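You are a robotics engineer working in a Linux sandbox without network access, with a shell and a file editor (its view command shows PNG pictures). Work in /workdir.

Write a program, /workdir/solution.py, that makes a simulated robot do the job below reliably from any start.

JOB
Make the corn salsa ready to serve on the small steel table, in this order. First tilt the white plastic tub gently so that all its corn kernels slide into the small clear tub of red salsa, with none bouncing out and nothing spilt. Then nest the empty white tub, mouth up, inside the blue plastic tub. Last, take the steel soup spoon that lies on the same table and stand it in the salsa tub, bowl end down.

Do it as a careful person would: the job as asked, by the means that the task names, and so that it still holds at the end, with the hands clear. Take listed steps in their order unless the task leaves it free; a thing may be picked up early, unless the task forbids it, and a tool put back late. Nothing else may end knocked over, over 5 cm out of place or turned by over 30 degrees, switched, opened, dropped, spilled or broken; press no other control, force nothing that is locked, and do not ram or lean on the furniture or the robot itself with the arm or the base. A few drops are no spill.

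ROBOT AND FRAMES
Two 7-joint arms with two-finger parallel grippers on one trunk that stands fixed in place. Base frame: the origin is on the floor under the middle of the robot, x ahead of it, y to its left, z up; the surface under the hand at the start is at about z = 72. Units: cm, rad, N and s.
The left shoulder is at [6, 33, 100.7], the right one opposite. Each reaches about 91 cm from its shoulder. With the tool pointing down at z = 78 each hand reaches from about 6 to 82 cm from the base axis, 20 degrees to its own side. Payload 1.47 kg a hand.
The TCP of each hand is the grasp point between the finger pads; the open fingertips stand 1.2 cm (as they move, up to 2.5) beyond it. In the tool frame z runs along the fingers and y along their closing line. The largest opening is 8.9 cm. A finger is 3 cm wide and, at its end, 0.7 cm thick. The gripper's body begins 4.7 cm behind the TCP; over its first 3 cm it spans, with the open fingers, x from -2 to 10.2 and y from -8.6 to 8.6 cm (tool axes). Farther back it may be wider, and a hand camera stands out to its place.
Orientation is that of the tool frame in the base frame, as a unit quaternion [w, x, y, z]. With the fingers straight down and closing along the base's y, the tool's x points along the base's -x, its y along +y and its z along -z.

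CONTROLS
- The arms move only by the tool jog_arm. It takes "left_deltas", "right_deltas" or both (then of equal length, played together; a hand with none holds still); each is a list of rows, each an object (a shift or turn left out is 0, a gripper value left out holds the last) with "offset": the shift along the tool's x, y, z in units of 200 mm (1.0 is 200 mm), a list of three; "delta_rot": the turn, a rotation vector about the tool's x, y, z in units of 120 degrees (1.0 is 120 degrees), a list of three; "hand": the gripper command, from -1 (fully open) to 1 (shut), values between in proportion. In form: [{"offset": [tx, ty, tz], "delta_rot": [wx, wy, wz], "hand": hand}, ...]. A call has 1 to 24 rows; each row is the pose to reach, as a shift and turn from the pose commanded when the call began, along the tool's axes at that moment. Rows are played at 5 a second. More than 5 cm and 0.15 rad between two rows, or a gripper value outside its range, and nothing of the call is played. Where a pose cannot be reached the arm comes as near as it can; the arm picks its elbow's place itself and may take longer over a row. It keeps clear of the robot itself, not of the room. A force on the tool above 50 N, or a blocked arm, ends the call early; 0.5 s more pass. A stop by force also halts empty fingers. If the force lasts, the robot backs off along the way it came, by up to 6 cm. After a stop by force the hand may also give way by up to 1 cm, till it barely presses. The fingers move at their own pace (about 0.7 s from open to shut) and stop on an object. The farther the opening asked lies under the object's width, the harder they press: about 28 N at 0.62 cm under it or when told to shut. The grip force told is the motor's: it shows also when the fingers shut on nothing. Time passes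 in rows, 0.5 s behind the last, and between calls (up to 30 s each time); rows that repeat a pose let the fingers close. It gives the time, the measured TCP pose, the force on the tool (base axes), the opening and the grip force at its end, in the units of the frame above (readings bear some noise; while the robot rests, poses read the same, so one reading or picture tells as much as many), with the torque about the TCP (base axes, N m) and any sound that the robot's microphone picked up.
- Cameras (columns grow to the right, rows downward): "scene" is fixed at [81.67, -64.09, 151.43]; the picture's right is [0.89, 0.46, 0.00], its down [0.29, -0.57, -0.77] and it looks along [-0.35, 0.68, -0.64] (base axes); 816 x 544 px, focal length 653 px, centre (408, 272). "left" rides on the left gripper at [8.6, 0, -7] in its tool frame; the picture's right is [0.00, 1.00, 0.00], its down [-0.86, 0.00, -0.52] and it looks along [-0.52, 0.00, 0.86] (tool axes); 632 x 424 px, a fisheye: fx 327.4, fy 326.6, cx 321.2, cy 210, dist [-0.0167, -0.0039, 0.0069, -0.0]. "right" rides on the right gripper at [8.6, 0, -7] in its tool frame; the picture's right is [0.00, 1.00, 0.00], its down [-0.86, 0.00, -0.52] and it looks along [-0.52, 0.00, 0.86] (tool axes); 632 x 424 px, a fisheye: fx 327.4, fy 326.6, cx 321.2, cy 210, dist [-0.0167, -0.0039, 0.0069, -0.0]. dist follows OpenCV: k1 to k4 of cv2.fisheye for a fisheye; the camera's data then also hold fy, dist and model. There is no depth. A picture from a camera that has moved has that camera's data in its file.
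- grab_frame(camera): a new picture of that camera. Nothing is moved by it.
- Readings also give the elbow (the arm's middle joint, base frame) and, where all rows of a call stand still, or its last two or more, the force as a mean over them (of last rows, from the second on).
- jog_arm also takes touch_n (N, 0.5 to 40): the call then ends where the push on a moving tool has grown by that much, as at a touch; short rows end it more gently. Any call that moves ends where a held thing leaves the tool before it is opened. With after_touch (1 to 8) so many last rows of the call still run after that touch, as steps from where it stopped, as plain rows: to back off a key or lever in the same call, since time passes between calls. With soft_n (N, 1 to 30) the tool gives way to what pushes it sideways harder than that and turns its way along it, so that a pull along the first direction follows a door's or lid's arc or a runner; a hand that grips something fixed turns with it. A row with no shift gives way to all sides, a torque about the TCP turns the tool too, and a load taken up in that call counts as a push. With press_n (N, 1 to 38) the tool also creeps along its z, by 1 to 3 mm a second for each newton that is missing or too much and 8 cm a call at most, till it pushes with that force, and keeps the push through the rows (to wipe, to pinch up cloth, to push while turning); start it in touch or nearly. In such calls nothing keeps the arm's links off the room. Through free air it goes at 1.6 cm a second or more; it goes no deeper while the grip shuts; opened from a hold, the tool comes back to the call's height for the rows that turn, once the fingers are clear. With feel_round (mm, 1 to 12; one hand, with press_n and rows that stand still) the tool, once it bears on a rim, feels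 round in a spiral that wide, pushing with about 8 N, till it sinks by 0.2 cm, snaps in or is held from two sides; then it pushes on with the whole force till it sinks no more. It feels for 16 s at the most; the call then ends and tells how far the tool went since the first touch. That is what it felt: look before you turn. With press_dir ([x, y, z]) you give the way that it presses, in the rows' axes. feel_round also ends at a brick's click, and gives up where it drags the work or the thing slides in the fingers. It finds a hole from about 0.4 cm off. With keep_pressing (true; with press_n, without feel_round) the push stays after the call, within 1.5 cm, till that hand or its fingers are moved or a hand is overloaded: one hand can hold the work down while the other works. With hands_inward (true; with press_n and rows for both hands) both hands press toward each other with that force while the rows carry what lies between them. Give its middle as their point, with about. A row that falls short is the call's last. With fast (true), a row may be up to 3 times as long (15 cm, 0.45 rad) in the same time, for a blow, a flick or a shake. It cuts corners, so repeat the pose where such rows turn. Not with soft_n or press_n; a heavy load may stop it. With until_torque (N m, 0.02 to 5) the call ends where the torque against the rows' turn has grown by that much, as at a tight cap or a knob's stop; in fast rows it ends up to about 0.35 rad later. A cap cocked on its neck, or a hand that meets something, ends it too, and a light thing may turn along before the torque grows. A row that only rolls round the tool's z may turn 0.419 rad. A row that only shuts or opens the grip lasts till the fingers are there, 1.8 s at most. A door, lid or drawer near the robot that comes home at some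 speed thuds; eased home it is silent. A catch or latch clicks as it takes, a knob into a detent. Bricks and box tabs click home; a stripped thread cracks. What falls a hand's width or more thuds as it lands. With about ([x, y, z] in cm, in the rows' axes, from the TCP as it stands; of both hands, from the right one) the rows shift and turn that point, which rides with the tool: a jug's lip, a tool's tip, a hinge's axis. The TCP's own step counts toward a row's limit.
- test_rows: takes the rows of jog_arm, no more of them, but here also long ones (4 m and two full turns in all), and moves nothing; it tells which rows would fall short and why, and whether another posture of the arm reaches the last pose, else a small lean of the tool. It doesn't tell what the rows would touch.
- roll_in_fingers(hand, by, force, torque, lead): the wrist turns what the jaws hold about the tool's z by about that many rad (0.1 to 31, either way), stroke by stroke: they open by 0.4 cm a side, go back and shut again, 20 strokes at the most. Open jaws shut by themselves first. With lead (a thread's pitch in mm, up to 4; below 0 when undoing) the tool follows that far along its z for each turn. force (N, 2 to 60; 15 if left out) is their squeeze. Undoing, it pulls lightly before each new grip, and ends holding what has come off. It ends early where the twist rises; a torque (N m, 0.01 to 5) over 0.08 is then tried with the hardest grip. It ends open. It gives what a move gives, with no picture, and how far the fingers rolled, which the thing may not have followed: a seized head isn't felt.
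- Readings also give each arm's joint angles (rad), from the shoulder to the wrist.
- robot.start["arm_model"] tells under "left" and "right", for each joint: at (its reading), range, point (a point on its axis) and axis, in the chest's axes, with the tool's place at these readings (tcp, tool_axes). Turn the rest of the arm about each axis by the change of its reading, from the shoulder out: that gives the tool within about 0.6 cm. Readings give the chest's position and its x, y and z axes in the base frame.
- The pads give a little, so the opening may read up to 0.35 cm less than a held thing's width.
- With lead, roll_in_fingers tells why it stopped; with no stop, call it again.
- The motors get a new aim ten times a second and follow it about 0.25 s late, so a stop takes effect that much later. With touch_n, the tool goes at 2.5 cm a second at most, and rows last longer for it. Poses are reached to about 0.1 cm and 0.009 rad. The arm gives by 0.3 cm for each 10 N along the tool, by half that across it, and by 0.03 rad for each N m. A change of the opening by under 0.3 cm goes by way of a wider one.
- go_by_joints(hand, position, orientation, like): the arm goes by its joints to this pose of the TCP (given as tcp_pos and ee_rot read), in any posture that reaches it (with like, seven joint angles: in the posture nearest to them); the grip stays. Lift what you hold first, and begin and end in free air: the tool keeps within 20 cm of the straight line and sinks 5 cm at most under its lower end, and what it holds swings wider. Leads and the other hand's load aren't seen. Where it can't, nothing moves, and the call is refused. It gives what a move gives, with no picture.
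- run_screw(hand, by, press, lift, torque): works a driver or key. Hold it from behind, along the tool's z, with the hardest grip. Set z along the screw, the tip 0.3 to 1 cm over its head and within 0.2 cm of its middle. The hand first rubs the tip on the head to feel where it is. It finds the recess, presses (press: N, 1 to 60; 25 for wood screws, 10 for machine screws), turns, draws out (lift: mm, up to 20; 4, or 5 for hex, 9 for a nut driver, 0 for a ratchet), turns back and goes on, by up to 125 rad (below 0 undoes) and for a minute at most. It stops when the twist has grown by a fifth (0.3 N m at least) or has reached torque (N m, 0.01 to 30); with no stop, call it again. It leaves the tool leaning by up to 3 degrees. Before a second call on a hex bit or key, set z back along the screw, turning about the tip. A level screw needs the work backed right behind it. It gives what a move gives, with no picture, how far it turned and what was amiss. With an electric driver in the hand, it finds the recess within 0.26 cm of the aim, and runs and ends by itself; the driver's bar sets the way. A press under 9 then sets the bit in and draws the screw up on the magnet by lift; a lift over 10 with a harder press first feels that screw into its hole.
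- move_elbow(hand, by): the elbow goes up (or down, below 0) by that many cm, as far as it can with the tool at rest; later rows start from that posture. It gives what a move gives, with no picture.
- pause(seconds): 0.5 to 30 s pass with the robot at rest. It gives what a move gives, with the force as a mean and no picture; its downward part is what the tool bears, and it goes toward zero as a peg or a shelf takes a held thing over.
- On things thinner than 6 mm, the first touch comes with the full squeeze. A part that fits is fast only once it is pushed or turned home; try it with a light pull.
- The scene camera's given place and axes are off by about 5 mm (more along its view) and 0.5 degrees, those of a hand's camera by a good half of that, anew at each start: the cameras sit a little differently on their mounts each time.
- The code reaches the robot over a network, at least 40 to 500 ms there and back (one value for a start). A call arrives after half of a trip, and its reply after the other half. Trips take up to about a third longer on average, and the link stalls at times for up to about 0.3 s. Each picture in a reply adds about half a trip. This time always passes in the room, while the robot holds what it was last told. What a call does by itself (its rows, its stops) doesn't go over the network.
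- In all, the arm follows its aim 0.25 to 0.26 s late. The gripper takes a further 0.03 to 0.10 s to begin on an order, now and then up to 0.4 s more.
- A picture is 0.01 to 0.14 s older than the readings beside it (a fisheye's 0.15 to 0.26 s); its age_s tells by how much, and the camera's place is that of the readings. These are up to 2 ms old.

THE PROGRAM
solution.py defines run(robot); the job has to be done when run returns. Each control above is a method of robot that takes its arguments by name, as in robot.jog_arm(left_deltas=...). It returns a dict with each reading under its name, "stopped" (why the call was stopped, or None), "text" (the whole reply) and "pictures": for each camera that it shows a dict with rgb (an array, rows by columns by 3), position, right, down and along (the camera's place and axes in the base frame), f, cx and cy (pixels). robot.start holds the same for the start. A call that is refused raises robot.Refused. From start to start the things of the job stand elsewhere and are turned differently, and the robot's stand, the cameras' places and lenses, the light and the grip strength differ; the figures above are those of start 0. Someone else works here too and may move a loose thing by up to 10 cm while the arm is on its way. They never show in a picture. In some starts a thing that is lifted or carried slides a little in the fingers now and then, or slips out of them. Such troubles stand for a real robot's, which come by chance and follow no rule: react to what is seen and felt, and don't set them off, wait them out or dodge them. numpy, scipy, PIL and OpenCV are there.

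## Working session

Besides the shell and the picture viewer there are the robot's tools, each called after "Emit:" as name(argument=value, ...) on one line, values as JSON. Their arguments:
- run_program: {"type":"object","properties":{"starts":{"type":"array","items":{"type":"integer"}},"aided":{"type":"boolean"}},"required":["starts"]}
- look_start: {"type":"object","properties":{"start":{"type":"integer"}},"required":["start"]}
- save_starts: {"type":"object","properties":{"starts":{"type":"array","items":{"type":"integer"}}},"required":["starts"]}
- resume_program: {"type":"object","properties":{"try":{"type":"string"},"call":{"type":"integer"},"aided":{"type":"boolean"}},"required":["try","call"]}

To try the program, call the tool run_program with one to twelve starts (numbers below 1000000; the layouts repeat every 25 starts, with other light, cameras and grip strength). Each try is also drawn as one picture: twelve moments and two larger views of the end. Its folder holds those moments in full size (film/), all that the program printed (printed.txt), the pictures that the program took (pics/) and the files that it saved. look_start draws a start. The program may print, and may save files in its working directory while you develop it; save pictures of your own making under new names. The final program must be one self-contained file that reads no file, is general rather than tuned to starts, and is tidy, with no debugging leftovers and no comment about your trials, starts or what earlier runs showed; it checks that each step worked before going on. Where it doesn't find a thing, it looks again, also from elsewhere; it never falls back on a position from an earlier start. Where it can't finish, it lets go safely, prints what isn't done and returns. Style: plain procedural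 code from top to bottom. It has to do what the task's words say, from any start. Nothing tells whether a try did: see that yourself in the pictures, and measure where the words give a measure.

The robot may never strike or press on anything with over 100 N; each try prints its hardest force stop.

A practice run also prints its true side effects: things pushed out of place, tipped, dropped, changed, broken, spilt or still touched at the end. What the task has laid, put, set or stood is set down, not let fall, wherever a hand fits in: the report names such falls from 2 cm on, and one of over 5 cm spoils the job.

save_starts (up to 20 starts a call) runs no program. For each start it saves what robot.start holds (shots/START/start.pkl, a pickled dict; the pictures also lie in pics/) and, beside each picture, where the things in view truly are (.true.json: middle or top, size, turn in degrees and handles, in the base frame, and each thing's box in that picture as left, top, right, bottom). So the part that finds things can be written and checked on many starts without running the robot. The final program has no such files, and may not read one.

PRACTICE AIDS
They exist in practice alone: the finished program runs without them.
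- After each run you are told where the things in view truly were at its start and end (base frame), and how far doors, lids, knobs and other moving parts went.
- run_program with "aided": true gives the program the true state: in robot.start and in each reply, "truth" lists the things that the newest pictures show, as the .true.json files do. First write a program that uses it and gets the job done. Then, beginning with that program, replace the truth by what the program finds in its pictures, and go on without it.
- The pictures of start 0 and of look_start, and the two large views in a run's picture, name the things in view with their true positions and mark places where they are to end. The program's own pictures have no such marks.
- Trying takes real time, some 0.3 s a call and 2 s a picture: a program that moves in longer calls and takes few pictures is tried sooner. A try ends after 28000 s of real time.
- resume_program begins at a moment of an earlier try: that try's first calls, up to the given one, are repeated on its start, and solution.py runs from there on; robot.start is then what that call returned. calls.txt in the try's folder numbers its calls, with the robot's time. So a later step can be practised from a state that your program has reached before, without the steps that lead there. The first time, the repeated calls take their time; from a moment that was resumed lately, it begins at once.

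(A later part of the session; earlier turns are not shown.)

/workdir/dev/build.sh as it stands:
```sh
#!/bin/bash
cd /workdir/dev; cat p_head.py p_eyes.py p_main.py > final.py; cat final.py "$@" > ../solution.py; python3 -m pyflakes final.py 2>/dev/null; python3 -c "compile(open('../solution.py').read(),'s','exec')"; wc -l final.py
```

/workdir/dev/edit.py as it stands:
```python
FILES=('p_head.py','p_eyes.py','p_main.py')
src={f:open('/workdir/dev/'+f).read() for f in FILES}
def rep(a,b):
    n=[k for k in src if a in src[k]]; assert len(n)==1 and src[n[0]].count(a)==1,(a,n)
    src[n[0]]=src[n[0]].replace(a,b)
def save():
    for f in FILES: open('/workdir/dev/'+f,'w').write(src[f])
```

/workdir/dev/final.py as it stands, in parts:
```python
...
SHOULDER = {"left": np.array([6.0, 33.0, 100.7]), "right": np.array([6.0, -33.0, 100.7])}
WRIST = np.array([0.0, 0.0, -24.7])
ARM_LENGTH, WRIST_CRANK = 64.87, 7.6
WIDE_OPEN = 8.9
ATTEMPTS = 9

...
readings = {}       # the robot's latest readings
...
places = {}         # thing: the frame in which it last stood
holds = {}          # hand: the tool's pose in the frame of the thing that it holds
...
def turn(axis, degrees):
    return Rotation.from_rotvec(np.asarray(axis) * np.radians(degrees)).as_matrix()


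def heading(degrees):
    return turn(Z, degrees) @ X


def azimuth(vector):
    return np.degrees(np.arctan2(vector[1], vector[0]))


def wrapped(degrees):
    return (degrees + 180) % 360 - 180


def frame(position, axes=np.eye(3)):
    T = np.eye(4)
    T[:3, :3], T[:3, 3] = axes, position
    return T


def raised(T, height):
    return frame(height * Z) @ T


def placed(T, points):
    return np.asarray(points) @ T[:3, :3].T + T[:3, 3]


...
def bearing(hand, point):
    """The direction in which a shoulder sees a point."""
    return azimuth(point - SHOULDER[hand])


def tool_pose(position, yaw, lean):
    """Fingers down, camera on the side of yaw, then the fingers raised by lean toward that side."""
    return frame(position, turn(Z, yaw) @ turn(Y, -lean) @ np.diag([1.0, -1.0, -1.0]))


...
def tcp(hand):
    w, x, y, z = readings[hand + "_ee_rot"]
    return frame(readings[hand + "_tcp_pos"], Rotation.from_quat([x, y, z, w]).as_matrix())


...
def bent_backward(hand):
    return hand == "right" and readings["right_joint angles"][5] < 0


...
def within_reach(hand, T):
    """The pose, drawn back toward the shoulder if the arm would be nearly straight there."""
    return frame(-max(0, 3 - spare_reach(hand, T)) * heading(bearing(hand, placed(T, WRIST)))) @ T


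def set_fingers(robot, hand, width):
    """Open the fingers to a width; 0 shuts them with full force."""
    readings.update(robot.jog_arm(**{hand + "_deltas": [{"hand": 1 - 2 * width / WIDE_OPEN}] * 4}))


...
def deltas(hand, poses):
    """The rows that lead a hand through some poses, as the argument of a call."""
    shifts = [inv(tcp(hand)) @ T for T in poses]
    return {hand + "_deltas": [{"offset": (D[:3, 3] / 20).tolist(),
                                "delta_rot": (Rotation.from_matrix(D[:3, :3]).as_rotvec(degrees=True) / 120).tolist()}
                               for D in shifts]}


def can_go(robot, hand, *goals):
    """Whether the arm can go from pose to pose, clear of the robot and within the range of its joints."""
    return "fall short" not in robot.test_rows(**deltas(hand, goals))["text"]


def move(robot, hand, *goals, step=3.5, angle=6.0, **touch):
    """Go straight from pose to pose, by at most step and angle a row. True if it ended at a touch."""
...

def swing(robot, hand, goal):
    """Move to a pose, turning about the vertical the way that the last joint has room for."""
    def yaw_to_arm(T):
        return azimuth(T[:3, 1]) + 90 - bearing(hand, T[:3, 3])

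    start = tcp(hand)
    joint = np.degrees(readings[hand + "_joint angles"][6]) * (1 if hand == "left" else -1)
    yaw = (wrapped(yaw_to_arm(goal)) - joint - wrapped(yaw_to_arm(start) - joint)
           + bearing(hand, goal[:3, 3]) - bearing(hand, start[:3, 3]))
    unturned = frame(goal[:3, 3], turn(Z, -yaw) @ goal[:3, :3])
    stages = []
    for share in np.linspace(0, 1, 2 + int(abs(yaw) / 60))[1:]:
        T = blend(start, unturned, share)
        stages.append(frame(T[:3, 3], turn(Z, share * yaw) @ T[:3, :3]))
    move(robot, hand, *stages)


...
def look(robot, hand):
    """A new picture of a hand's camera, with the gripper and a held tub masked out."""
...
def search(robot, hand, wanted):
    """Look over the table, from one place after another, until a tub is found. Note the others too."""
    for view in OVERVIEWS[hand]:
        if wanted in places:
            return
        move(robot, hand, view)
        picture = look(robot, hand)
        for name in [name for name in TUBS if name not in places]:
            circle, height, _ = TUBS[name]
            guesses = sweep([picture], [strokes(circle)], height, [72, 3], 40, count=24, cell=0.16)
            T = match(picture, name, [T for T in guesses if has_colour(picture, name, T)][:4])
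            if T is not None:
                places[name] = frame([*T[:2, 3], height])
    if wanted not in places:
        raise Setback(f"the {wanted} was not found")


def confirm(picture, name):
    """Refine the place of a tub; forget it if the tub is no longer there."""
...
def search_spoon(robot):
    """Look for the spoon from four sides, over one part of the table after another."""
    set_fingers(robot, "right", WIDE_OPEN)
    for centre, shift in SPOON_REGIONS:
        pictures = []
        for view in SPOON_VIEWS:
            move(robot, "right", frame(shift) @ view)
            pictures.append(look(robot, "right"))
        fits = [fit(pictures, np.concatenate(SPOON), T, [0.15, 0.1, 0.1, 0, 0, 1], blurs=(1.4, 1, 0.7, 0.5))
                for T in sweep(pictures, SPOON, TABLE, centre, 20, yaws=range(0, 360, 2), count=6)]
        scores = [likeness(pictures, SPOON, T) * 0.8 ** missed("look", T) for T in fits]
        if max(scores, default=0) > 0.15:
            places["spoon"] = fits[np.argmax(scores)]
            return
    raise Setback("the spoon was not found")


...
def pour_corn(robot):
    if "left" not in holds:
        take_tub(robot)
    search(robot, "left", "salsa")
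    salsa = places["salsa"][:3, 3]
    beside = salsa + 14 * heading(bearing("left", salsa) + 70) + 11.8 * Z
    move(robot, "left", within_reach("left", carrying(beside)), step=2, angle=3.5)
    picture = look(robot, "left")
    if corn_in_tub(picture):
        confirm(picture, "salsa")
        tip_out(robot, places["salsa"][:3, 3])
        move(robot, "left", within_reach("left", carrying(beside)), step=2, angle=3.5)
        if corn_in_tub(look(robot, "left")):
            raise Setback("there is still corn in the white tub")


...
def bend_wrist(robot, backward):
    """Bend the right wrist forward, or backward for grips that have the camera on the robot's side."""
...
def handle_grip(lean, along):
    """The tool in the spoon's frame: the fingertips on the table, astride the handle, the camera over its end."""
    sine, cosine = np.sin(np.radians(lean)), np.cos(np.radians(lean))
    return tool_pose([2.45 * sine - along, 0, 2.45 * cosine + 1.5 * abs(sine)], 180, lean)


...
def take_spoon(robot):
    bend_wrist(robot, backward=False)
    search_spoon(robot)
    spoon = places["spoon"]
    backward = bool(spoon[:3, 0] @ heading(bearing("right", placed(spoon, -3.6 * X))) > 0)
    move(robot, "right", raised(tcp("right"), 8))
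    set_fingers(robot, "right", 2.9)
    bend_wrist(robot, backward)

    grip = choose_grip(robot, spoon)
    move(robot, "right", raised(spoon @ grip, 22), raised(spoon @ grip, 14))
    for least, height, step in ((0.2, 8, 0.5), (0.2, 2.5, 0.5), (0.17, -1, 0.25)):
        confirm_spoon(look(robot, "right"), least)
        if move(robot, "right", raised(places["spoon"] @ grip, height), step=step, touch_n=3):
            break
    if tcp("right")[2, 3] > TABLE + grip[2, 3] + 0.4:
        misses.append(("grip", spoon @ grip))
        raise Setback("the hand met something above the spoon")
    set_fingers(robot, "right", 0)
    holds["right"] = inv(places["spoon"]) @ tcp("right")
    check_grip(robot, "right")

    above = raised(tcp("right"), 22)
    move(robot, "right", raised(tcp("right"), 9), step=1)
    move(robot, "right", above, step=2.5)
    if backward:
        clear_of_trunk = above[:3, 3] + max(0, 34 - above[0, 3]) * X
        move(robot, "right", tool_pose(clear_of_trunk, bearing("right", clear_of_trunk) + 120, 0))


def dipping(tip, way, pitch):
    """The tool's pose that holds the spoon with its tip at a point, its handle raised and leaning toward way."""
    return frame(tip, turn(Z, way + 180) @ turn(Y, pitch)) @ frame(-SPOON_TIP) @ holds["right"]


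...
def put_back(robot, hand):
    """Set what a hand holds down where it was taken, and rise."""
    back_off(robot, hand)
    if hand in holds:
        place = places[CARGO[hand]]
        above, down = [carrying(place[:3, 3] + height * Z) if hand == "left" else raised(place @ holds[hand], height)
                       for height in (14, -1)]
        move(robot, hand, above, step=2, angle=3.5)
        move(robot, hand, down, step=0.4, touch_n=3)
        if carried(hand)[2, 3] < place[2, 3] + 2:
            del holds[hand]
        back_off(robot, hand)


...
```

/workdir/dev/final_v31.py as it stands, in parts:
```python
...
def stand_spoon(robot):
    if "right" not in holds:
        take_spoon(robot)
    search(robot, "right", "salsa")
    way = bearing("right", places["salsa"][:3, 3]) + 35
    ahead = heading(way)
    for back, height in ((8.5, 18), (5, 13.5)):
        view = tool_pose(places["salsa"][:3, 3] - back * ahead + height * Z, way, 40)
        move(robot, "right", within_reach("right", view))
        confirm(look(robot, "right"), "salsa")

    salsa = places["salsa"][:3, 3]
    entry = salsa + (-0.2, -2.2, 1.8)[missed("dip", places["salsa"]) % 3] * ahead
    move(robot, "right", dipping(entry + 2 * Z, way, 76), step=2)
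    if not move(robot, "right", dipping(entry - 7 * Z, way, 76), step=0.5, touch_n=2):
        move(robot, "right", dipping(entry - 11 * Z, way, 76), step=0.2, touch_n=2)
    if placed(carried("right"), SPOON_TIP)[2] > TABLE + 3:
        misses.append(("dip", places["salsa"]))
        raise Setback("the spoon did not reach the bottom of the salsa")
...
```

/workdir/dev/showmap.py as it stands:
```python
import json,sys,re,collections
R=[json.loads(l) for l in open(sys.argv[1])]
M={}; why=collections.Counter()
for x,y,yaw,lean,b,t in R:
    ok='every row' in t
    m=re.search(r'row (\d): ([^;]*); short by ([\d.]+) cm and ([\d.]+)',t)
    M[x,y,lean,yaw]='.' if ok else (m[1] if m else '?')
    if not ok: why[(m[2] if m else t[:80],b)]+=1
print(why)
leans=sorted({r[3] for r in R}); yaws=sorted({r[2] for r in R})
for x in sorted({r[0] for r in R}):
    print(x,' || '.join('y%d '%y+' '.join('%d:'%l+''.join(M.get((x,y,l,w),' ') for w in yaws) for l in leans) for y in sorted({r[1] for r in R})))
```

Emit:
run_program(starts=[41,47,48,44], aided=true)

```text
start 41: the program ran to its end; ended at 215 s after 98 calls; force stops 0; side effects: none; picture: runs/047_start41/film.png
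truly, at the start (base frame, cm): plastic tub middle [84.0, 27.0, 76.5], turned -1.0 degrees; salsa tub middle [59.9, -1.5, 77.1], turned -106.0 degrees; plastic tub middle [77.8, 4.0, 76.5], turned 75.0 degrees; soup spoon middle [47.6, -29.3, 72.9], turned 21.0 degrees; tostada middle [34.4, -7.1, 76.5], turned 30.0 degrees; tostada middle [34.8, -7.0, 75.8], turned -20.0 degrees; tostada middle [34.3, -6.6, 75.1], turned -70.0 degrees; sealed chilli powder jar middle [26.0, 8.0, 81.5], turned 90.0 degrees; tostada middle [34.8, -7.0, 74.4], turned -120.0 degrees; tostada middle [34.2, -7.1, 73.7], turned -170.0 degrees; tostada middle [34.9, -6.8, 73.0], turned 140.0 degrees; tostada middle [34.1, -6.9, 72.3], turned 90.0 degrees; sealed napkin pack middle [42.0, 10.5, 77.0], turned 102.0 degrees
truly, at the end (base frame, cm): plastic tub middle [77.9, 4.1, 79.6], turned -19.0 degrees; salsa tub middle [59.9, -1.5, 77.1], turned -106.0 degrees; plastic tub middle [77.9, 4.1, 76.5], turned 74.0 degrees; soup spoon middle [61.3, 1.8, 80.4], turned -118.0 degrees; foil ball middle [51.0, 25.0, 74.3], turned 120.0 degrees; tortilla middle [66.3, -20.7, 72.2]; tostada middle [34.4, -7.1, 76.5], turned 30.0 degrees; tostada middle [34.8, -7.0, 75.8], turned -20.0 degrees; tostada middle [34.3, -6.6, 75.1], turned -70.0 degrees; tostada middle [34.8, -7.0, 74.4], turned -120.0 degrees; sealed napkin pack middle [42.0, 10.5, 77.0], turned 102.0 degrees; tostada middle [34.2, -7.1, 73.7], turned -170.0 degrees; tostada middle [34.9, -6.8, 73.0], turned 140.0 degrees; tostada middle [34.1, -6.9, 72.3], turned 90.0 degrees; sealed chilli powder jar middle [26.0, 8.0, 81.5], turned 90.0 degrees; green bucket middle [92.0, -24.0, 83.5], turned 140.0 degrees
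truly, parts that move: bucket handle turns from 93 (shut) to -93 (open) degrees: 93 at the start, 93 to 93 on the way, 93 at the end
The corn is in the salsa, the white tub is in the blue one, and the spoon stands in the salsa.

start 47: the program ran to its end; ended at 235 s after 98 calls; force stops 0; side effects: none; picture: runs/047_start47/film.png
truly, at the start (base frame, cm): plastic tub middle [72.4, 27.1, 76.5], turned 122.0 degrees; salsa tub middle [52.9, -8.7, 77.1], turned -2.0 degrees; plastic tub middle [65.6, 6.5, 76.5], turned 161.0 degrees; soup spoon middle [28.3, -27.7, 72.9], turned 10.0 degrees; tostada middle [34.4, -7.1, 76.5], turned 30.0 degrees; tostada middle [34.8, -7.1, 75.8], turned -20.0 degrees; tostada middle [34.3, -6.6, 75.1], turned -70.0 degrees; sealed chilli powder jar middle [26.0, 8.0, 81.5], turned 90.0 degrees; tostada middle [34.8, -7.0, 74.4], turned -120.0 degrees; tostada middle [34.2, -7.1, 73.7], turned -170.0 degrees; tostada middle [34.9, -6.8, 73.0], turned 140.0 degrees; tostada middle [34.1, -6.9, 72.3], turned 90.0 degrees; sealed napkin pack middle [42.0, 10.5, 77.0], turned 102.0 degrees
truly, at the end (base frame, cm): plastic tub middle [65.5, 6.5, 79.6], turned 98.0 degrees; salsa tub middle [52.9, -8.7, 77.1], turned -2.0 degrees; plastic tub middle [65.5, 6.5, 76.5], turned 156.0 degrees; soup spoon middle [54.8, -5.7, 80.4], turned -120.0 degrees; tostada middle [34.4, -7.1, 76.5], turned 30.0 degrees; tostada middle [34.8, -7.1, 75.8], turned -20.0 degrees; tostada middle [34.3, -6.6, 75.1], turned -70.0 degrees; foil ball middle [51.0, 24.9, 74.3], turned 120.0 degrees; tostada middle [34.8, -7.0, 74.4], turned -120.0 degrees; tostada middle [34.2, -7.1, 73.7], turned -170.0 degrees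; tostada middle [34.9, -6.8, 73.0], turned 140.0 degrees; tostada middle [34.1, -6.9, 72.3], turned 90.0 degrees; tortilla middle [66.3, -20.7, 72.2]; sealed napkin pack middle [42.0, 10.5, 77.0], turned 102.0 degrees; sealed chilli powder jar middle [26.0, 8.0, 81.5], turned 90.0 degrees
truly, parts that move: bucket handle turns from 93 (shut) to -93 (open) degrees: 93 at the start, 93 to 93 on the way, 93 at the end
The corn is in the salsa, the white tub is in the blue one, and the spoon stands in the salsa.

start 48: the program ran to its end; ended at 215 s after 98 calls; force stops 0; side effects: none; picture: runs/047_start48/film.png
truly, at the start (base frame, cm): plastic tub middle [76.8, 31.5, 76.5], turned 1.0 degrees; salsa tub middle [52.7, -5.0, 77.1], turned -97.0 degrees; plastic tub middle [77.5, 5.1, 76.5], turned 94.0 degrees; soup spoon middle [48.2, -28.6, 72.9], turned 17.0 degrees; tostada middle [34.4, -7.1, 76.5], turned 30.0 degrees; tostada middle [34.8, -7.1, 75.8], turned -20.0 degrees; sealed chilli powder jar middle [26.0, 8.0, 81.5], turned 90.0 degrees; tostada middle [34.3, -6.6, 75.1], turned -70.0 degrees; tostada middle [34.8, -7.0, 74.4], turned -120.0 degrees; tostada middle [34.2, -7.1, 73.7], turned -170.0 degrees; tostada middle [34.9, -6.8, 73.0], turned 140.0 degrees; tostada middle [34.1, -6.9, 72.3], turned 90.0 degrees; sealed napkin pack middle [42.0, 10.5, 77.0], turned 102.0 degrees
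truly, at the end (base frame, cm): plastic tub middle [77.5, 5.1, 79.7], turned -20.0 degrees; salsa tub middle [52.7, -5.0, 77.1], turned -97.0 degrees; plastic tub middle [77.5, 5.1, 76.5], turned 94.0 degrees; soup spoon middle [54.2, -1.9, 80.4], turned -115.0 degrees; tostada middle [34.4, -7.1, 76.5], turned 30.0 degrees; tostada middle [34.8, -7.1, 75.8], turned -20.0 degrees; tostada middle [34.3, -6.6, 75.1], turned -70.0 degrees; tostada middle [34.8, -7.0, 74.4], turned -120.0 degrees; tostada middle [34.2, -7.1, 73.7], turned -170.0 degrees; foil ball middle [51.0, 24.9, 74.3], turned 120.0 degrees; tostada middle [34.9, -6.8, 73.0], turned 140.0 degrees; tortilla middle [66.3, -20.7, 72.2]; sealed napkin pack middle [42.0, 10.5, 77.0], turned 102.0 degrees; sealed chilli powder jar middle [26.0, 8.0, 81.5], turned 90.0 degrees
truly, parts that move: bucket handle turns from 93 (shut) to -93 (open) degrees: 93 at the start, 93 to 93 on the way, 93 at the end
The corn is in the salsa, the white tub is in the blue one, and the spoon stands in the salsa.

start 44: the program ran to its end; ended at 220 s after 98 calls; force stops 0; side effects: none; picture: runs/047_start44/film.png
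truly, at the start (base frame, cm): plastic tub middle [67.2, 22.8, 76.5], turned 177.0 degrees; salsa tub middle [52.5, -1.6, 77.1], turned 90.0 degrees; plastic tub middle [66.5, 6.3, 76.5], turned 6.0 degrees; soup spoon middle [32.0, -21.3, 72.9], turned -25.0 degrees; tostada middle [34.4, -2.1, 76.5], turned 30.0 degrees; tostada middle [34.8, -2.1, 75.8], turned -20.0 degrees; tostada middle [34.3, -1.6, 75.1], turned -70.0 degrees; tostada middle [34.8, -2.0, 74.4], turned -120.0 degrees; sealed chilli powder jar middle [26.0, 13.0, 81.5], turned 90.0 degrees; tostada middle [34.2, -2.1, 73.7], turned -170.0 degrees; tostada middle [34.9, -1.8, 73.0], turned 140.0 degrees; tostada middle [34.1, -1.9, 72.3], turned 90.0 degrees; sealed napkin pack middle [42.0, 15.5, 77.0], turned 102.0 degrees
truly, at the end (base frame, cm): plastic tub middle [66.2, 6.3, 79.7], turned 150.0 degrees; salsa tub middle [52.5, -1.6, 77.1], turned 90.0 degrees; plastic tub middle [66.2, 6.3, 76.5], turned 7.0 degrees; soup spoon middle [53.9, 1.7, 80.3], turned -117.0 degrees; tostada middle [34.4, -2.1, 76.5], turned 30.0 degrees; tostada middle [34.8, -2.1, 75.8], turned -20.0 degrees; foil ball middle [51.0, 29.9, 74.3], turned 120.0 degrees; tostada middle [34.3, -1.6, 75.1], turned -70.0 degrees; tostada middle [34.8, -2.0, 74.4], turned -120.0 degrees; tostada middle [34.2, -2.1, 73.7], turned -170.0 degrees; tostada middle [34.9, -1.8, 73.0], turned 140.0 degrees; tortilla middle [66.3, -15.7, 72.2]; sealed napkin pack middle [42.0, 15.5, 77.0], turned 102.0 degrees; sealed chilli powder jar middle [26.0, 13.0, 81.5], turned 90.0 degrees
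truly, parts that move: bucket handle turns from 93 (shut) to -93 (open) degrees: 93 at the start, 93 to 93 on the way, 93 at the end
The corn is in the salsa, the white tub is in the blue one, and the spoon stands in the salsa.
```

```bash
cd /workdir; python3 dev/digest.py runs/047_*; for s in 41 47 48 44; do grep -v '^PIC' runs/047_start$s/log.txt | grep "jog right" | grep -v search_spoon | grep "take_spoon" | sed 's/take_spoon<stand_spoon//; s/jog right//' | cut -c1-150; echo; done
```

```text
047_start41 | white q0.53 e0.5 | blue q0.80 e0.2 | salsa q0.45 e0.7 | hold q0.33 lean 36..35 e0.4 | corn TFF | nested 0.28 [0.25 0.27 3.18] | spoon S0.39/0.12 0.40 0.43 0.43 up0.53 | tilt 64
047_start44 | white q0.47 e0.3 | blue q0.78 e0.1 | salsa q0.50 e0.3 | hold q0.37 lean 35..22 e0.3 | corn TFF | nested 0.35 [-0.26 -0.02  3.23] | spoon S0.27/0.21 0.49 0.48 0.41 up0.67 | tilt 63
047_start47 | white q0.54 e0.6 | blue q0.82 e0.3 | salsa q0.54 e0.7 | hold q0.37 lean 35..34 e0.3 | corn TFF | nested 0.33 [-0.23  0.05  3.12] | spoon S0.27/0.15 0.49 0.54 0.51 up0.41 | tilt 64
047_start48 | white q0.61 e0.4 | blue q0.78 e0.2 | salsa q0.55 e0.6 | hold q0.38 lean 34..34 e0.3 | corn TFF | nested 0.3 [0.19 0.11 3.06] | spoon S0.38/0.14 0.46 0.43 0.41 up0.69 | tilt 62
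69  160.7 [38.05, -22.08, 101.85] w 8.92 q [-0.1, -0.7, 0.5, 2.5, -0.0, 1.1, 1.1] elb [-8, -29, 127] F [-0.1, 0.1, -0.1]  
70  162.5 [38.05, -22.07, 101.85] w 2.83 q [-0.1, -0.7, 0.5, 2.5, -0.0, 1.1, 1.1] elb [-8, -29, 127] F [0.5, 1.7, -0.4]  
71  167.6 [44.24, -30.47, 96.59] w 2.83 q [-0.6, -0.4, 0.6, 2.3, 0.2, 1.1, 2.6] elb [3, -27, 130] F [-0.8, -0.8, -0.3] swing< 
74  169.3 [44.26, -30.52, 89.0] w 2.83 q [-0.6, -0.3, 0.6, 2.6, 0.4, 0.7, 2.5] elb [3, -27, 130] F [1.1, -0.2, -0.7]  
76  172.8 [44.08, -30.59, 82.56] w 2.83 q [-0.6, -0.1, 0.7, 2.7, 0.3, 0.4, 2.6] elb [8, -30, 130] F [-0.2, 0.1, -0.1]  
78  175.9 [44.07, -30.58, 77.13] w 2.83 q [-0.6, 0.1, 0.7, 2.7, 0.0, 0.2, 2.8] elb [13, -34, 129] F [-0.1, 0.4, 0.0]  
80  179.1 [44.15, -30.58, 74.72] w 2.83 q [-0.4, 0.2, 0.4, 2.7, -0.1, 0.1, 2.9] elb [16, -35, 128] F [-0.4, 0.2, 0.8]  stopped in row 12 (right hand):
81  180.9 [44.15, -30.58, 74.73] w 1.04 q [-0.4, 0.2, 0.4, 2.7, -0.1, 0.1, 2.9] elb [16, -35, 128] F [-0.1, 0.1, 0.2]  
82  183.7 [44.14, -30.58, 83.77] w 1.04 q [-0.4, -0.2, 0.5, 2.7, 0.3, 0.5, 2.6] elb [7, -30, 130] F [-0.6, -0.6, -0.2]  
83  185.9 [44.17, -30.7, 96.64] w 1.04 q [-0.5, -0.5, 0.5, 2.5, 0.3, 0.9, 2.6] elb [-1, -27, 129] F [-0.7, -0.1, -1.1]  
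84  191.4 [44.09, -30.57, 96.68] w 1.04 q [-0.1, -0.3, 0.2, 2.3, 0.1, 1.2, 0.5] elb [4, -32, 130] F [0.1, 0.2, -0.9] swing< 
85  194.8 [44.16, -30.59, 96.78] w 1.04 q [-0.0, -0.3, 0.1, 2.3, 0.0, 1.1, -0.6] elb [3, -33, 130] F [0.7, 0.7, -0.5] swing< 

68  171.1 [37.85, -22.15, 102.03] w 8.87 q [-0.1, -0.7, 0.5, 2.5, -0.0, 1.1, 1.1] elb [-9, -29, 126] F [-0.8, -0.4, -0.8]  
69  173.0 [37.85, -22.14, 102.02] w 2.84 q [-0.1, -0.7, 0.5, 2.5, -0.0, 1.1, 1.1] elb [-9, -29, 126] F [0.0, 0.2, 0.9]  
70  178.6 [30.19, -25.66, 98.83] w 2.84 q [0.7, -0.9, -0.4, 2.7, -0.2, 1.3, -1.2] elb [-8, -48, 122] F [0.8, -0.2, -0.1] swing< 
71  182.9 [24.72, -28.41, 96.58] w 2.84 q [1.1, -1.3, -0.5, 2.8, -0.5, 1.6, -2.4] elb [-4, -58, 113] F [0.6, 0.3, 0.3] swing< 
74  185.1 [24.75, -28.41, 88.91] w 2.84 q [1.2, -1.0, -0.9, 2.8, -0.6, 1.5, -2.5] elb [0, -56, 119] F [-0.9, 0.1, 0.0]  
76  188.9 [24.72, -28.22, 82.83] w 2.84 q [1.2, -0.9, -1.1, 2.9, -0.7, 1.3, -2.5] elb [2, -55, 120] F [-0.2, -0.4, 0.0]  
78  192.5 [24.78, -28.34, 77.3] w 2.84 q [1.3, -0.8, -1.3, 2.9, -0.9, 1.0, -2.4] elb [6, -53, 123] F [0.0, 0.2, 0.0]  
80  196.2 [24.78, -28.11, 74.82] w 2.84 q [1.4, -0.6, -1.5, 2.9, -0.9, 0.9, -2.4] elb [8, -51, 124] F [0.5, -0.7, 1.4]  stopped in row 12 (right hand)
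81  198.2 [24.78, -28.11, 74.84] w 1.01 q [1.4, -0.6, -1.5, 2.9, -0.9, 0.9, -2.4] elb [8, -51, 124] F [-0.1, -0.2, 0.6]  
82  201.1 [24.79, -28.1, 83.79] w 1.01 q [1.2, -0.9, -1.0, 2.9, -0.7, 1.3, -2.5] elb [1, -55, 120] F [-0.4, -0.7, -0.2]  
83  203.5 [24.77, -28.09, 96.77] w 1.01 q [1.2, -1.1, -0.7, 2.6, -0.4, 1.7, -2.5] elb [0, -56, 119] F [0.4, -0.2, -0.3]  
84  209.0 [33.08, -28.14, 96.87] w 1.01 q [0.5, -0.8, -0.3, 2.6, -0.2, 1.2, -0.7] elb [-7, -43, 126] F [-0.5, 0.3, -0.4] swing< 
85  210.7 [33.95, -28.16, 96.85] w 1.01 q [0.5, -0.7, -0.3, 2.6, -0.2, 1.2, -0.4] elb [-6, -41, 126] F [-0.4, 0.2, -0.4] swing< 

69  160.4 [37.84, -22.14, 102.08] w 8.91 q [-0.1, -0.7, 0.5, 2.5, -0.0, 1.1, 1.1] elb [-9, -29, 127] F [0.0, 0.3, 0.3]  
70  162.6 [37.84, -22.13, 102.07] w 2.88 q [-0.1, -0.7, 0.5, 2.5, -0.0, 1.1, 1.1] elb [-9, -29, 127] F [0.9, -0.4, -0.5]  
71  167.6 [44.8, -29.67, 96.66] w 2.88 q [-0.6, -0.3, 0.7, 2.3, 0.2, 1.1, 2.7] elb [3, -27, 130] F [-0.8, 0.4, -0.9] swing< 
74  169.4 [44.58, -29.82, 89.01] w 2.88 q [-0.6, -0.3, 0.7, 2.6, 0.4, 0.7, 2.6] elb [3, -27, 130] F [-0.2, -0.4, -0.6]  
76  172.9 [44.66, -29.65, 82.66] w 2.88 q [-0.6, -0.1, 0.7, 2.7, 0.3, 0.4, 2.7] elb [8, -30, 130] F [0.6, 0.8, -0.1]  
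78  175.9 [44.43, -29.8, 77.26] w 2.88 q [-0.6, 0.1, 0.7, 2.7, -0.1, 0.2, 3.0] elb [14, -34, 130] F [-0.8, -0.3, -0.5]  
80  179.1 [44.51, -29.71, 74.72] w 2.88 q [-0.3, 0.2, 0.3, 2.7, -0.2, 0.1, 3.0] elb [16, -34, 128] F [0.7, -0.2, -0.9]  stopped in row 12 (right hand)
81  180.9 [44.51, -29.73, 74.73] w 1.02 q [-0.3, 0.2, 0.3, 2.7, -0.2, 0.1, 3.0] elb [16, -34, 128] F [-0.1, 0.4, -0.6]  
82  183.7 [44.56, -29.77, 83.74] w 1.02 q [-0.4, -0.2, 0.5, 2.7, 0.2, 0.4, 2.7] elb [7, -31, 131] F [0.7, 0.0, 0.1]  
83  185.9 [44.49, -29.85, 96.68] w 1.02 q [-0.4, -0.4, 0.4, 2.5, 0.3, 0.9, 2.7] elb [-1, -28, 129] F [-0.4, -0.4, -1.0]  
84  191.3 [44.46, -29.75, 96.74] w 1.02 q [-0.1, -0.2, 0.1, 2.3, 0.1, 1.1, 0.5] elb [4, -32, 130] F [0.5, -0.4, -0.1] swing< 
85  194.7 [44.56, -29.76, 96.74] w 1.02 q [0.1, -0.3, 0.0, 2.3, 0.0, 1.1, -0.6] elb [3, -33, 130] F [-0.1, 0.0, -0.7] swing< 

69  164.3 [37.99, -21.91, 101.89] w 8.87 q [-0.1, -0.7, 0.5, 2.5, -0.0, 1.1, 1.1] elb [-8, -29, 126] F [-0.5, -0.3, -0.4]  
70  166.2 [37.99, -21.91, 101.88] w 2.86 q [-0.1, -0.7, 0.5, 2.5, -0.0, 1.1, 1.1] elb [-8, -29, 126] F [-0.4, 0.7, -0.3]  
71  171.7 [31.73, -20.46, 98.33] w 2.86 q [0.7, -0.7, -0.2, 2.6, -0.1, 1.2, -1.0] elb [-6, -44, 126] F [0.0, 0.0, 1.1] swing< 
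72  175.2 [28.63, -19.7, 96.48] w 2.86 q [1.0, -0.8, -0.4, 2.7, -0.3, 1.3, -1.9] elb [-2, -49, 124] F [-0.2, -0.1, 0.4] swing< 
75  177.2 [28.24, -19.7, 88.8] w 2.86 q [0.9, -0.8, -0.3, 2.9, -0.4, 1.0, -1.8] elb [-3, -47, 125] F [0.0, 0.2, 0.3]  
77  180.8 [28.59, -19.69, 82.58] w 2.86 q [0.9, -0.6, -0.3, 3.0, -0.5, 0.7, -1.7] elb [0, -42, 128] F [-0.4, 0.0, -0.6]  
79  184.1 [28.44, -19.78, 77.12] w 2.86 q [0.8, -0.3, -0.3, 3.0, -0.7, 0.3, -1.6] elb [5, -36, 130] F [0.5, -0.6, 0.9]  
81  187.5 [28.23, -19.73, 74.72] w 2.86 q [0.7, -0.1, -0.2, 3.0, -0.9, 0.2, -1.4] elb [8, -33, 130] F [0.0, 0.4, 0.9]  stopped in row 12 (right hand):
82  189.4 [28.21, -19.73, 74.74] w 1.09 q [0.7, -0.1, -0.2, 3.0, -0.9, 0.2, -1.4] elb [8, -33, 130] F [-0.1, 0.2, 1.0]  
83  192.3 [28.31, -19.85, 83.71] w 1.09 q [0.9, -0.6, -0.3, 3.0, -0.5, 0.7, -1.7] elb [-2, -44, 127] F [0.7, 0.5, 0.1]  
84  194.5 [28.23, -19.61, 96.71] w 1.09 q [0.9, -0.9, -0.2, 2.7, -0.3, 1.2, -1.8] elb [-4, -49, 123] F [-0.9, -0.7, 0.2]  
85  198.8 [33.95, -19.63, 96.79] w 1.09 q [0.5, -0.6, -0.1, 2.5, -0.1, 1.2, -0.6] elb [-3, -39, 128] F [-0.1, 0.3, -0.7] swing< 
```

```bash
cd /workdir/dev; cat > t_map.py <<'EOF'

import json
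def run(robot):
    readings.update(robot.start); out=open('map.txt','w'); rng=np.random.default_rng(0)
    for x in (26,29,33,38,44,51,60):
      for y in (-34,-26,-18):
        for yaw in (-60,-30,-15,-8,-4,-1,1,4,8,15,30,60):
          b=bearing("right",np.array([x,y,0.]))
          spoon=frame([x,y,72],turn(Z,yaw+b))
          for lean,along in ((-10,3.3),(15,4.2)):
            holds['right']=handle_grip(lean,along); g=spoon@holds['right']; mid=raised(spoon@handle_grip(0,3.6),22)
            bm=bearing('right',mid[:3,3]); rel=wrapped(yaw+b+180-bm); top=raised(g,22)
            spot=top[:3,3]+max(0,34-top[0,3])*X; bs=bearing('right',spot)
            goals=[tool_pose((mid[:3,3]+tcp('right')[:3,3])/2,bm+(rel-60)/2,0),mid,raised(g,14),g,top,tool_pose((spot+top[:3,3])/2,bs+(rel+35)/2,0),tool_pose(spot,bs+35,0)]
            del holds['right']
            try: t=robot.test_rows(**deltas('right',goals))['text']
            except robot.Refused as e: t='REF '+str(e)
            print(json.dumps([x,y,yaw,lean,False,t]),file=out,flush=True)
EOF
./build.sh t_map.py
```

```text
842 final.py
```

Emit:
resume_program(try="runs/047_start41", call=70, aided=true)

```text
start 41: the program ran to its end; ended at 210 s after 504 calls; force stops 0; side effects: none; picture: runs/048_start41/film.png
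truly, at the start (base frame, cm): plastic tub middle [84.0, 27.0, 76.5], turned -1.0 degrees; salsa tub middle [59.9, -1.5, 77.1], turned -106.0 degrees; plastic tub middle [77.8, 4.0, 76.5], turned 75.0 degrees; soup spoon middle [47.6, -29.3, 72.9], turned 21.0 degrees; tostada middle [34.4, -7.1, 76.5], turned 30.0 degrees; tostada middle [34.8, -7.0, 75.8], turned -20.0 degrees; tostada middle [34.3, -6.6, 75.1], turned -70.0 degrees; sealed chilli powder jar middle [26.0, 8.0, 81.5], turned 90.0 degrees; tostada middle [34.8, -7.0, 74.4], turned -120.0 degrees; tostada middle [34.2, -7.1, 73.7], turned -170.0 degrees; tostada middle [34.9, -6.8, 73.0], turned 140.0 degrees; tostada middle [34.1, -6.9, 72.3], turned 90.0 degrees; sealed napkin pack middle [42.0, 10.5, 77.0], turned 102.0 degrees
truly, at the end (base frame, cm): plastic tub middle [77.9, 4.1, 79.6], turned -19.0 degrees; salsa tub middle [59.9, -1.5, 77.1], turned -106.0 degrees; plastic tub middle [77.9, 4.1, 76.5], turned 74.0 degrees; soup spoon middle [47.6, -29.3, 72.9], turned 21.0 degrees; tostada middle [34.4, -7.1, 76.5], turned 30.0 degrees; tostada middle [34.8, -7.0, 75.8], turned -20.0 degrees; tostada middle [34.3, -6.6, 75.1], turned -70.0 degrees; foil ball middle [51.0, 25.0, 74.3], turned 120.0 degrees; tostada middle [34.8, -7.0, 74.4], turned -120.0 degrees; tostada middle [34.2, -7.1, 73.7], turned -170.0 degrees; tostada middle [34.9, -6.8, 73.0], turned 140.0 degrees; tostada middle [34.1, -6.9, 72.3], turned 90.0 degrees; sealed napkin pack middle [42.0, 10.5, 77.0], turned 102.0 degrees; sealed chilli powder jar middle [26.0, 8.0, 81.5], turned 90.0 degrees; tortilla middle [66.3, -20.7, 72.2]
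truly, parts that move: bucket handle turns from 93 (shut) to -93 (open) degrees: 93 at the start, 93 to 93 on the way, 93 at the end
```

```bash
cd /workdir; python3 dev/showmap.py runs/048_start41/map.txt; grep -v "every row" runs/048_start41/map.txt | cut -c1-330 | sed 's/right hand would fall short: //; s/(1 is at the shoulder)//; s/another posture of the arm reaches the last pose/AP/' | awk 'NR%4==0' | head -20
```

```text
Counter({("the arm would meet the robot's body", False): 100, ('joint 4, 7 at its end (1 is at the shoulder)', False): 4, ('joint 2, 7 at its end (1 is at the shoulder)', False): 4, ('joint 7 at its end (1 is at the shoulder)', False): 4, ("the arm can't take that pose from this posture", False): 2})
26 y-34 -10:422333323344 15:.223........ || y-26 -10:22333333334. 15:22.......... || y-18 -10:23444444444. 15:24..........
29 y-34 -10:.3344444444. 15:.3.......... || y-26 -10:23444444444. 15:24.......... || y-18 -10:2444444444.. 15:2...........
33 y-34 -10:.444444444.. 15:............ || y-26 -10:.44444444... 15:............ || y-18 -10:244......... 15:2...........
38 y-34 -10:.44......... 15:............ || y-26 -10:.444........ 15:............ || y-18 -10:3.4444...... 15:4...........
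44 y-34 -10:............ 15:............ || y-26 -10:............ 15:............ || y-18 -10:2........... 15:2...........
51 y-34 -10:............ 15:............ || y-26 -10:............ 15:............ || y-18 -10:2........... 15:2...........
60 y-34 -10:............ 15:............ || y-26 -10:............ 15:............ || y-18 -10:2........... 15:2...........
[26, -34, -15, -10, false, "row 2, 3, 4, 5, 6 (row 2: the arm would meet the robot's body; short by 0.2 cm and 0.105 rad; AP)"]
[26, -34, -4, -10, false, "row 3, 4, 5, 6 (row 3: the arm would meet the robot's body; short by 7.9 cm and 0.209 rad; AP)"]
[26, -34, 8, -10, false, "row 3, 4, 5, 6 (row 3: the arm would meet the robot's body; short by 7.5 cm and 0.192 rad; AP)"]
[26, -26, -60, -10, false, "row 2, 3, 4, 5, 6, 7 (row 2: the arm would meet the robot's body; short by 0.1 cm and 0.07 rad; AP)"]
[26, -26, -15, -10, false, "row 3, 4, 5, 6 (row 3: the arm would meet the robot's body; short by 7.8 cm and 0.192 rad; AP)"]
[26, -26, 1, -10, false, "row 3, 4, 5, 6 (row 3: the arm would meet the robot's body; short by 5.8 cm and 0.14 rad; AP)"]
[26, -26, 30, -10, false, "row 4, 5 (row 4: the arm would meet the robot's body; short by 12.7 cm and 0.0 rad; AP)"]
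[26, -18, -30, 15, false, "row 4 (row 4: the arm would meet the robot's body; short by 3.5 cm and 0.0 rad; AP)"]
[26, -18, -1, -10, false, "row 4, 5 (row 4: the arm would meet the robot's body; short by 13.0 cm and 0.0 rad; AP)"]
[26, -18, 15, -10, false, "row 4, 5 (row 4: joint 4, 7 at its end ; short by 10.6 cm and 0.0 rad; AP)"]
[29, -34, -15, -10, false, "row 3, 4, 5 (row 3: the arm would meet the robot's body; short by 5.9 cm and 0.157 rad; AP)"]
[29, -34, 1, -10, false, "row 4, 5 (row 4: the arm would meet the robot's body; short by 13.6 cm and 0.0 rad; AP)"]
[29, -34, 30, -10, false, "row 4, 5 (row 4: joint 4, 7 at its end ; short by 9.3 cm and 0.0 rad; AP)"]
[29, -26, -30, 15, false, "row 4 (row 4: the arm would meet the robot's body; short by 3.3 cm and 0.0 rad; AP)"]
[29, -26, -1, -10, false, "row 4, 5 (row 4: the arm would meet the robot's body; short by 12.8 cm and 0.0 rad; AP)"]
[29, -26, 15, -10, false, "row 4, 5 (row 4: the arm would meet the robot's body; short by 12.7 cm and 0.0 rad; AP)"]
[29, -18, -30, -10, false, "row 4, 5 (row 4: the arm would meet the robot's body; short by 13.3 cm and 0.0 rad; AP)"]
[29, -18, -1, -10, false, "row 4, 5 (row 4: the arm would meet the robot's body; short by 8.1 cm and 0.0 rad; AP)"]
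[29, -18, 15, -10, false, "row 4, 5 (row 4: joint 4, 7 at its end ; short by 5.8 cm and 0.0 rad; AP)"]
[33, -34, -4, -10, false, "row 4, 5 (row 4: the arm would meet the robot's body; short by 8.9 cm and 0.0 rad; AP)"]
```

```bash
cd /workdir/dev; grep -E '^\[(44|60), -18, -60' ../runs/048_start41/map.txt | cut -c1-250; python3 - <<'EOF'
exec(open('edit.py').read())
rep('''ARM_LENGTH, WRIST_CRANK = 64.87, 7.6
''','''ARM_LENGTH, WRIST_CRANK = 64.87, 7.6
BACKWARD_REACH = 67.5  # how far from its shoulder the right hand can dip the spoon with the wrist bent backward
''')
rep('''def swing(robot, hand, goal):''','''def swing(robot, hand, goal, **pace):''')
rep('''        return azimuth(T[:3, 1]) + 90 - bearing(hand, T[:3, 3])
''','''        return azimuth(T[:3, 1]) + (270 if bent_backward(hand) else 90) - bearing(hand, T[:3, 3])
''')
rep('''    move(robot, hand, *stages)
''','''    move(robot, hand, *stages, **pace)
''')
rep('''        move(robot, hand, view)
        picture = look(robot, hand)
''','''        swing(robot, hand, view)
        picture = look(robot, hand)
''')
rep('''            move(robot, "right", frame(shift) @ view)
''','''            swing(robot, "right", frame(shift) @ view)
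''')
rep('''    bend_wrist(robot, backward=False)
    search_spoon(robot)
    spoon = places["spoon"]
    backward = bool(spoon[:3, 0] @ heading(bearing("right", placed(spoon, -3.6 * X))) > 0)
    move(robot, "right", raised(tcp("right"), 8))
    set_fingers(robot, "right", 2.9)
    bend_wrist(robot, backward)

''','''    bend_wrist(robot, backward=False)
    search(robot, "right", "salsa")
    search_spoon(robot)
    spoon = places["spoon"]
    points_away = spoon[:3, 0] @ heading(bearing("right", placed(spoon, -3.6 * X))) > 0
    backward = points_away and np.linalg.norm(places["salsa"][:3, 3] - SHOULDER["right"]) < BACKWARD_REACH
    move(robot, "right", raised(tcp("right"), 8))
    set_fingers(robot, "right", 2.9)
    if backward:
        bend_wrist(robot, backward=True)
    elif points_away:
        swing(robot, "right", raised(spoon @ handle_grip(15, 4.2), 22))

''')
rep('''    if backward:
        clear_of_trunk = above[:3, 3] + max(0, 34 - above[0, 3]) * X
        move(robot, "right", tool_pose(clear_of_trunk, bearing("right", clear_of_trunk) + 120, 0))
''','''    if points_away:
        clear_of_trunk = above[:3, 3] + max(0, 34 - above[0, 3]) * X
        yaw = bearing("right", clear_of_trunk) + (120 if backward else 35)
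        swing(robot, "right", tool_pose(clear_of_trunk, yaw, 0))
''')
rep('''    salsa = places["salsa"][:3, 3]
    way = bearing("right", salsa) + 35
    ahead = heading(way)
    views = [tool_pose(salsa - back * ahead + height * Z, way, 40) for back, height in ((8.5, 18), (5, 13.5))]
    if not can_go(robot, "right", *views, dipping(salsa, way, 76), dipping(salsa - 10 * Z, way, 76)):
        bend_wrist(robot, backward=False)
    for view in views:
        move(robot, "right", within_reach("right", view))
        confirm(look(robot, "right"), "salsa")
''','''    way = bearing("right", places["salsa"][:3, 3]) + 35
    ahead = heading(way)
    for back, height in ((8.5, 18), (5, 13.5)):
        view = tool_pose(places["salsa"][:3, 3] - back * ahead + height * Z, way, 40)
        swing(robot, "right", within_reach("right", view))
        confirm(look(robot, "right"), "salsa")
''')
rep('''        move(robot, hand, above, step=2, angle=3.5)
''','''        swing(robot, hand, above, step=2, angle=3.5)
''')
save()
EOF
./build.sh; grep -n "def swing" -A18 final.py; cat t_force.py | head -70
```

```text
[44, -18, -60, -10, false, "right hand would fall short: row 2, 3, 4, 5, 6 (row 2: joint 2, 7 at its end (1 is at the shoulder); short by 0.2 cm and 0.087 rad; another posture of the arm reaches the last pose)"]
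[44, -18, -60, 15, false, "right hand would fall short: row 2, 3, 4, 5 (row 2: joint 2, 7 at its end (1 is at the shoulder); short by 0.2 cm and 0.087 rad; another posture of the arm reaches the last pose)"]
[60, -18, -60, -10, false, "right hand would fall short: row 2, 3, 4, 5, 6 (row 2: joint 7 at its end (1 is at the shoulder); short by 0.9 cm and 0.419 rad; another posture of the arm reaches the last pose)"]
[60, -18, -60, 15, false, "right hand would fall short: row 2, 3, 4, 5, 6 (row 2: joint 7 at its end (1 is at the shoulder); short by 0.9 cm and 0.419 rad; another posture of the arm reaches the last pose)"]
846 final.py
175:def swing(robot, hand, goal, **pace):
176-    """Move to a pose, turning about the vertical the way that the last joint has room for."""
177-    def yaw_to_arm(T):
178-        return azimuth(T[:3, 1]) + (270 if bent_backward(hand) else 90) - bearing(hand, T[:3, 3])
179-
180-    start = tcp(hand)
181-    joint = np.degrees(readings[hand + "_joint angles"][6]) * (1 if hand == "left" else -1)
182-    yaw = (wrapped(yaw_to_arm(goal)) - joint - wrapped(yaw_to_arm(start) - joint)
183-           + bearing(hand, goal[:3, 3]) - bearing(hand, start[:3, 3]))
184-    unturned = frame(goal[:3, 3], turn(Z, -yaw) @ goal[:3, :3])
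185-    stages = []
186-    for share in np.linspace(0, 1, 2 + int(abs(yaw) / 60))[1:]:
187-        T = blend(start, unturned, share)
188-        stages.append(frame(T[:3, 3], turn(Z, share * yaw) @ T[:3, :3]))
189-    move(robot, hand, *stages, **pace)
190-
191-
192-def change_posture(robot, hand, goal, *postures):
193-    """Go by the joints to a pose, in the first of some postures that the arm can take."""

# ======== forced troubles
import os
N=int(os.getcwd().split('start')[1]); CNT={}
def nth(key):
    CNT[key]=CNT.get(key,0)+1; return CNT[key]
def shift(name,dx,dy): places[name]=frame([dx,dy,0])@places[name]; log('  FORCED shift',name,dx,dy)
_confirm,_search,_move,_take=confirm,search,move,take_tub
CASE=CASES[N]
def confirm(picture,name):
    k=(sys._getframe(1).f_code.co_name,name); n=nth(k)
    if ('before',*k,n) in CASE: shift(name,*CASE[('before',*k,n)])
    _confirm(picture,name)
    if ('after',*k,n) in CASE: shift(name,*CASE[('after',*k,n)])
def search(robot,hand,wanted):
    if ('forget',wanted) in CASE and nth(('s',wanted,hand))==1: places.pop(wanted,None); log('  FORCED forget',wanted)
    _search(robot,hand,wanted)
def move(robot,hand,*goals,**k):
    who=sys._getframe(1).f_code.co_name
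    if hand in holds:
        key=('slip',who,nth(('m',who)))
        if key in CASE:
            _move(robot,hand,blend(tcp(hand),goals[0],CASE[key]),**k); log('  FORCED slip')
            set_fingers(robot,hand,3); _move(robot,hand,raised(tcp(hand),6)); set_fingers(robot,hand,0)
    return _move(robot,hand,*goals,**k)
def stand_spoon(robot,f=stand_spoon):
    if 'spoon' in CASE: f(robot)
```

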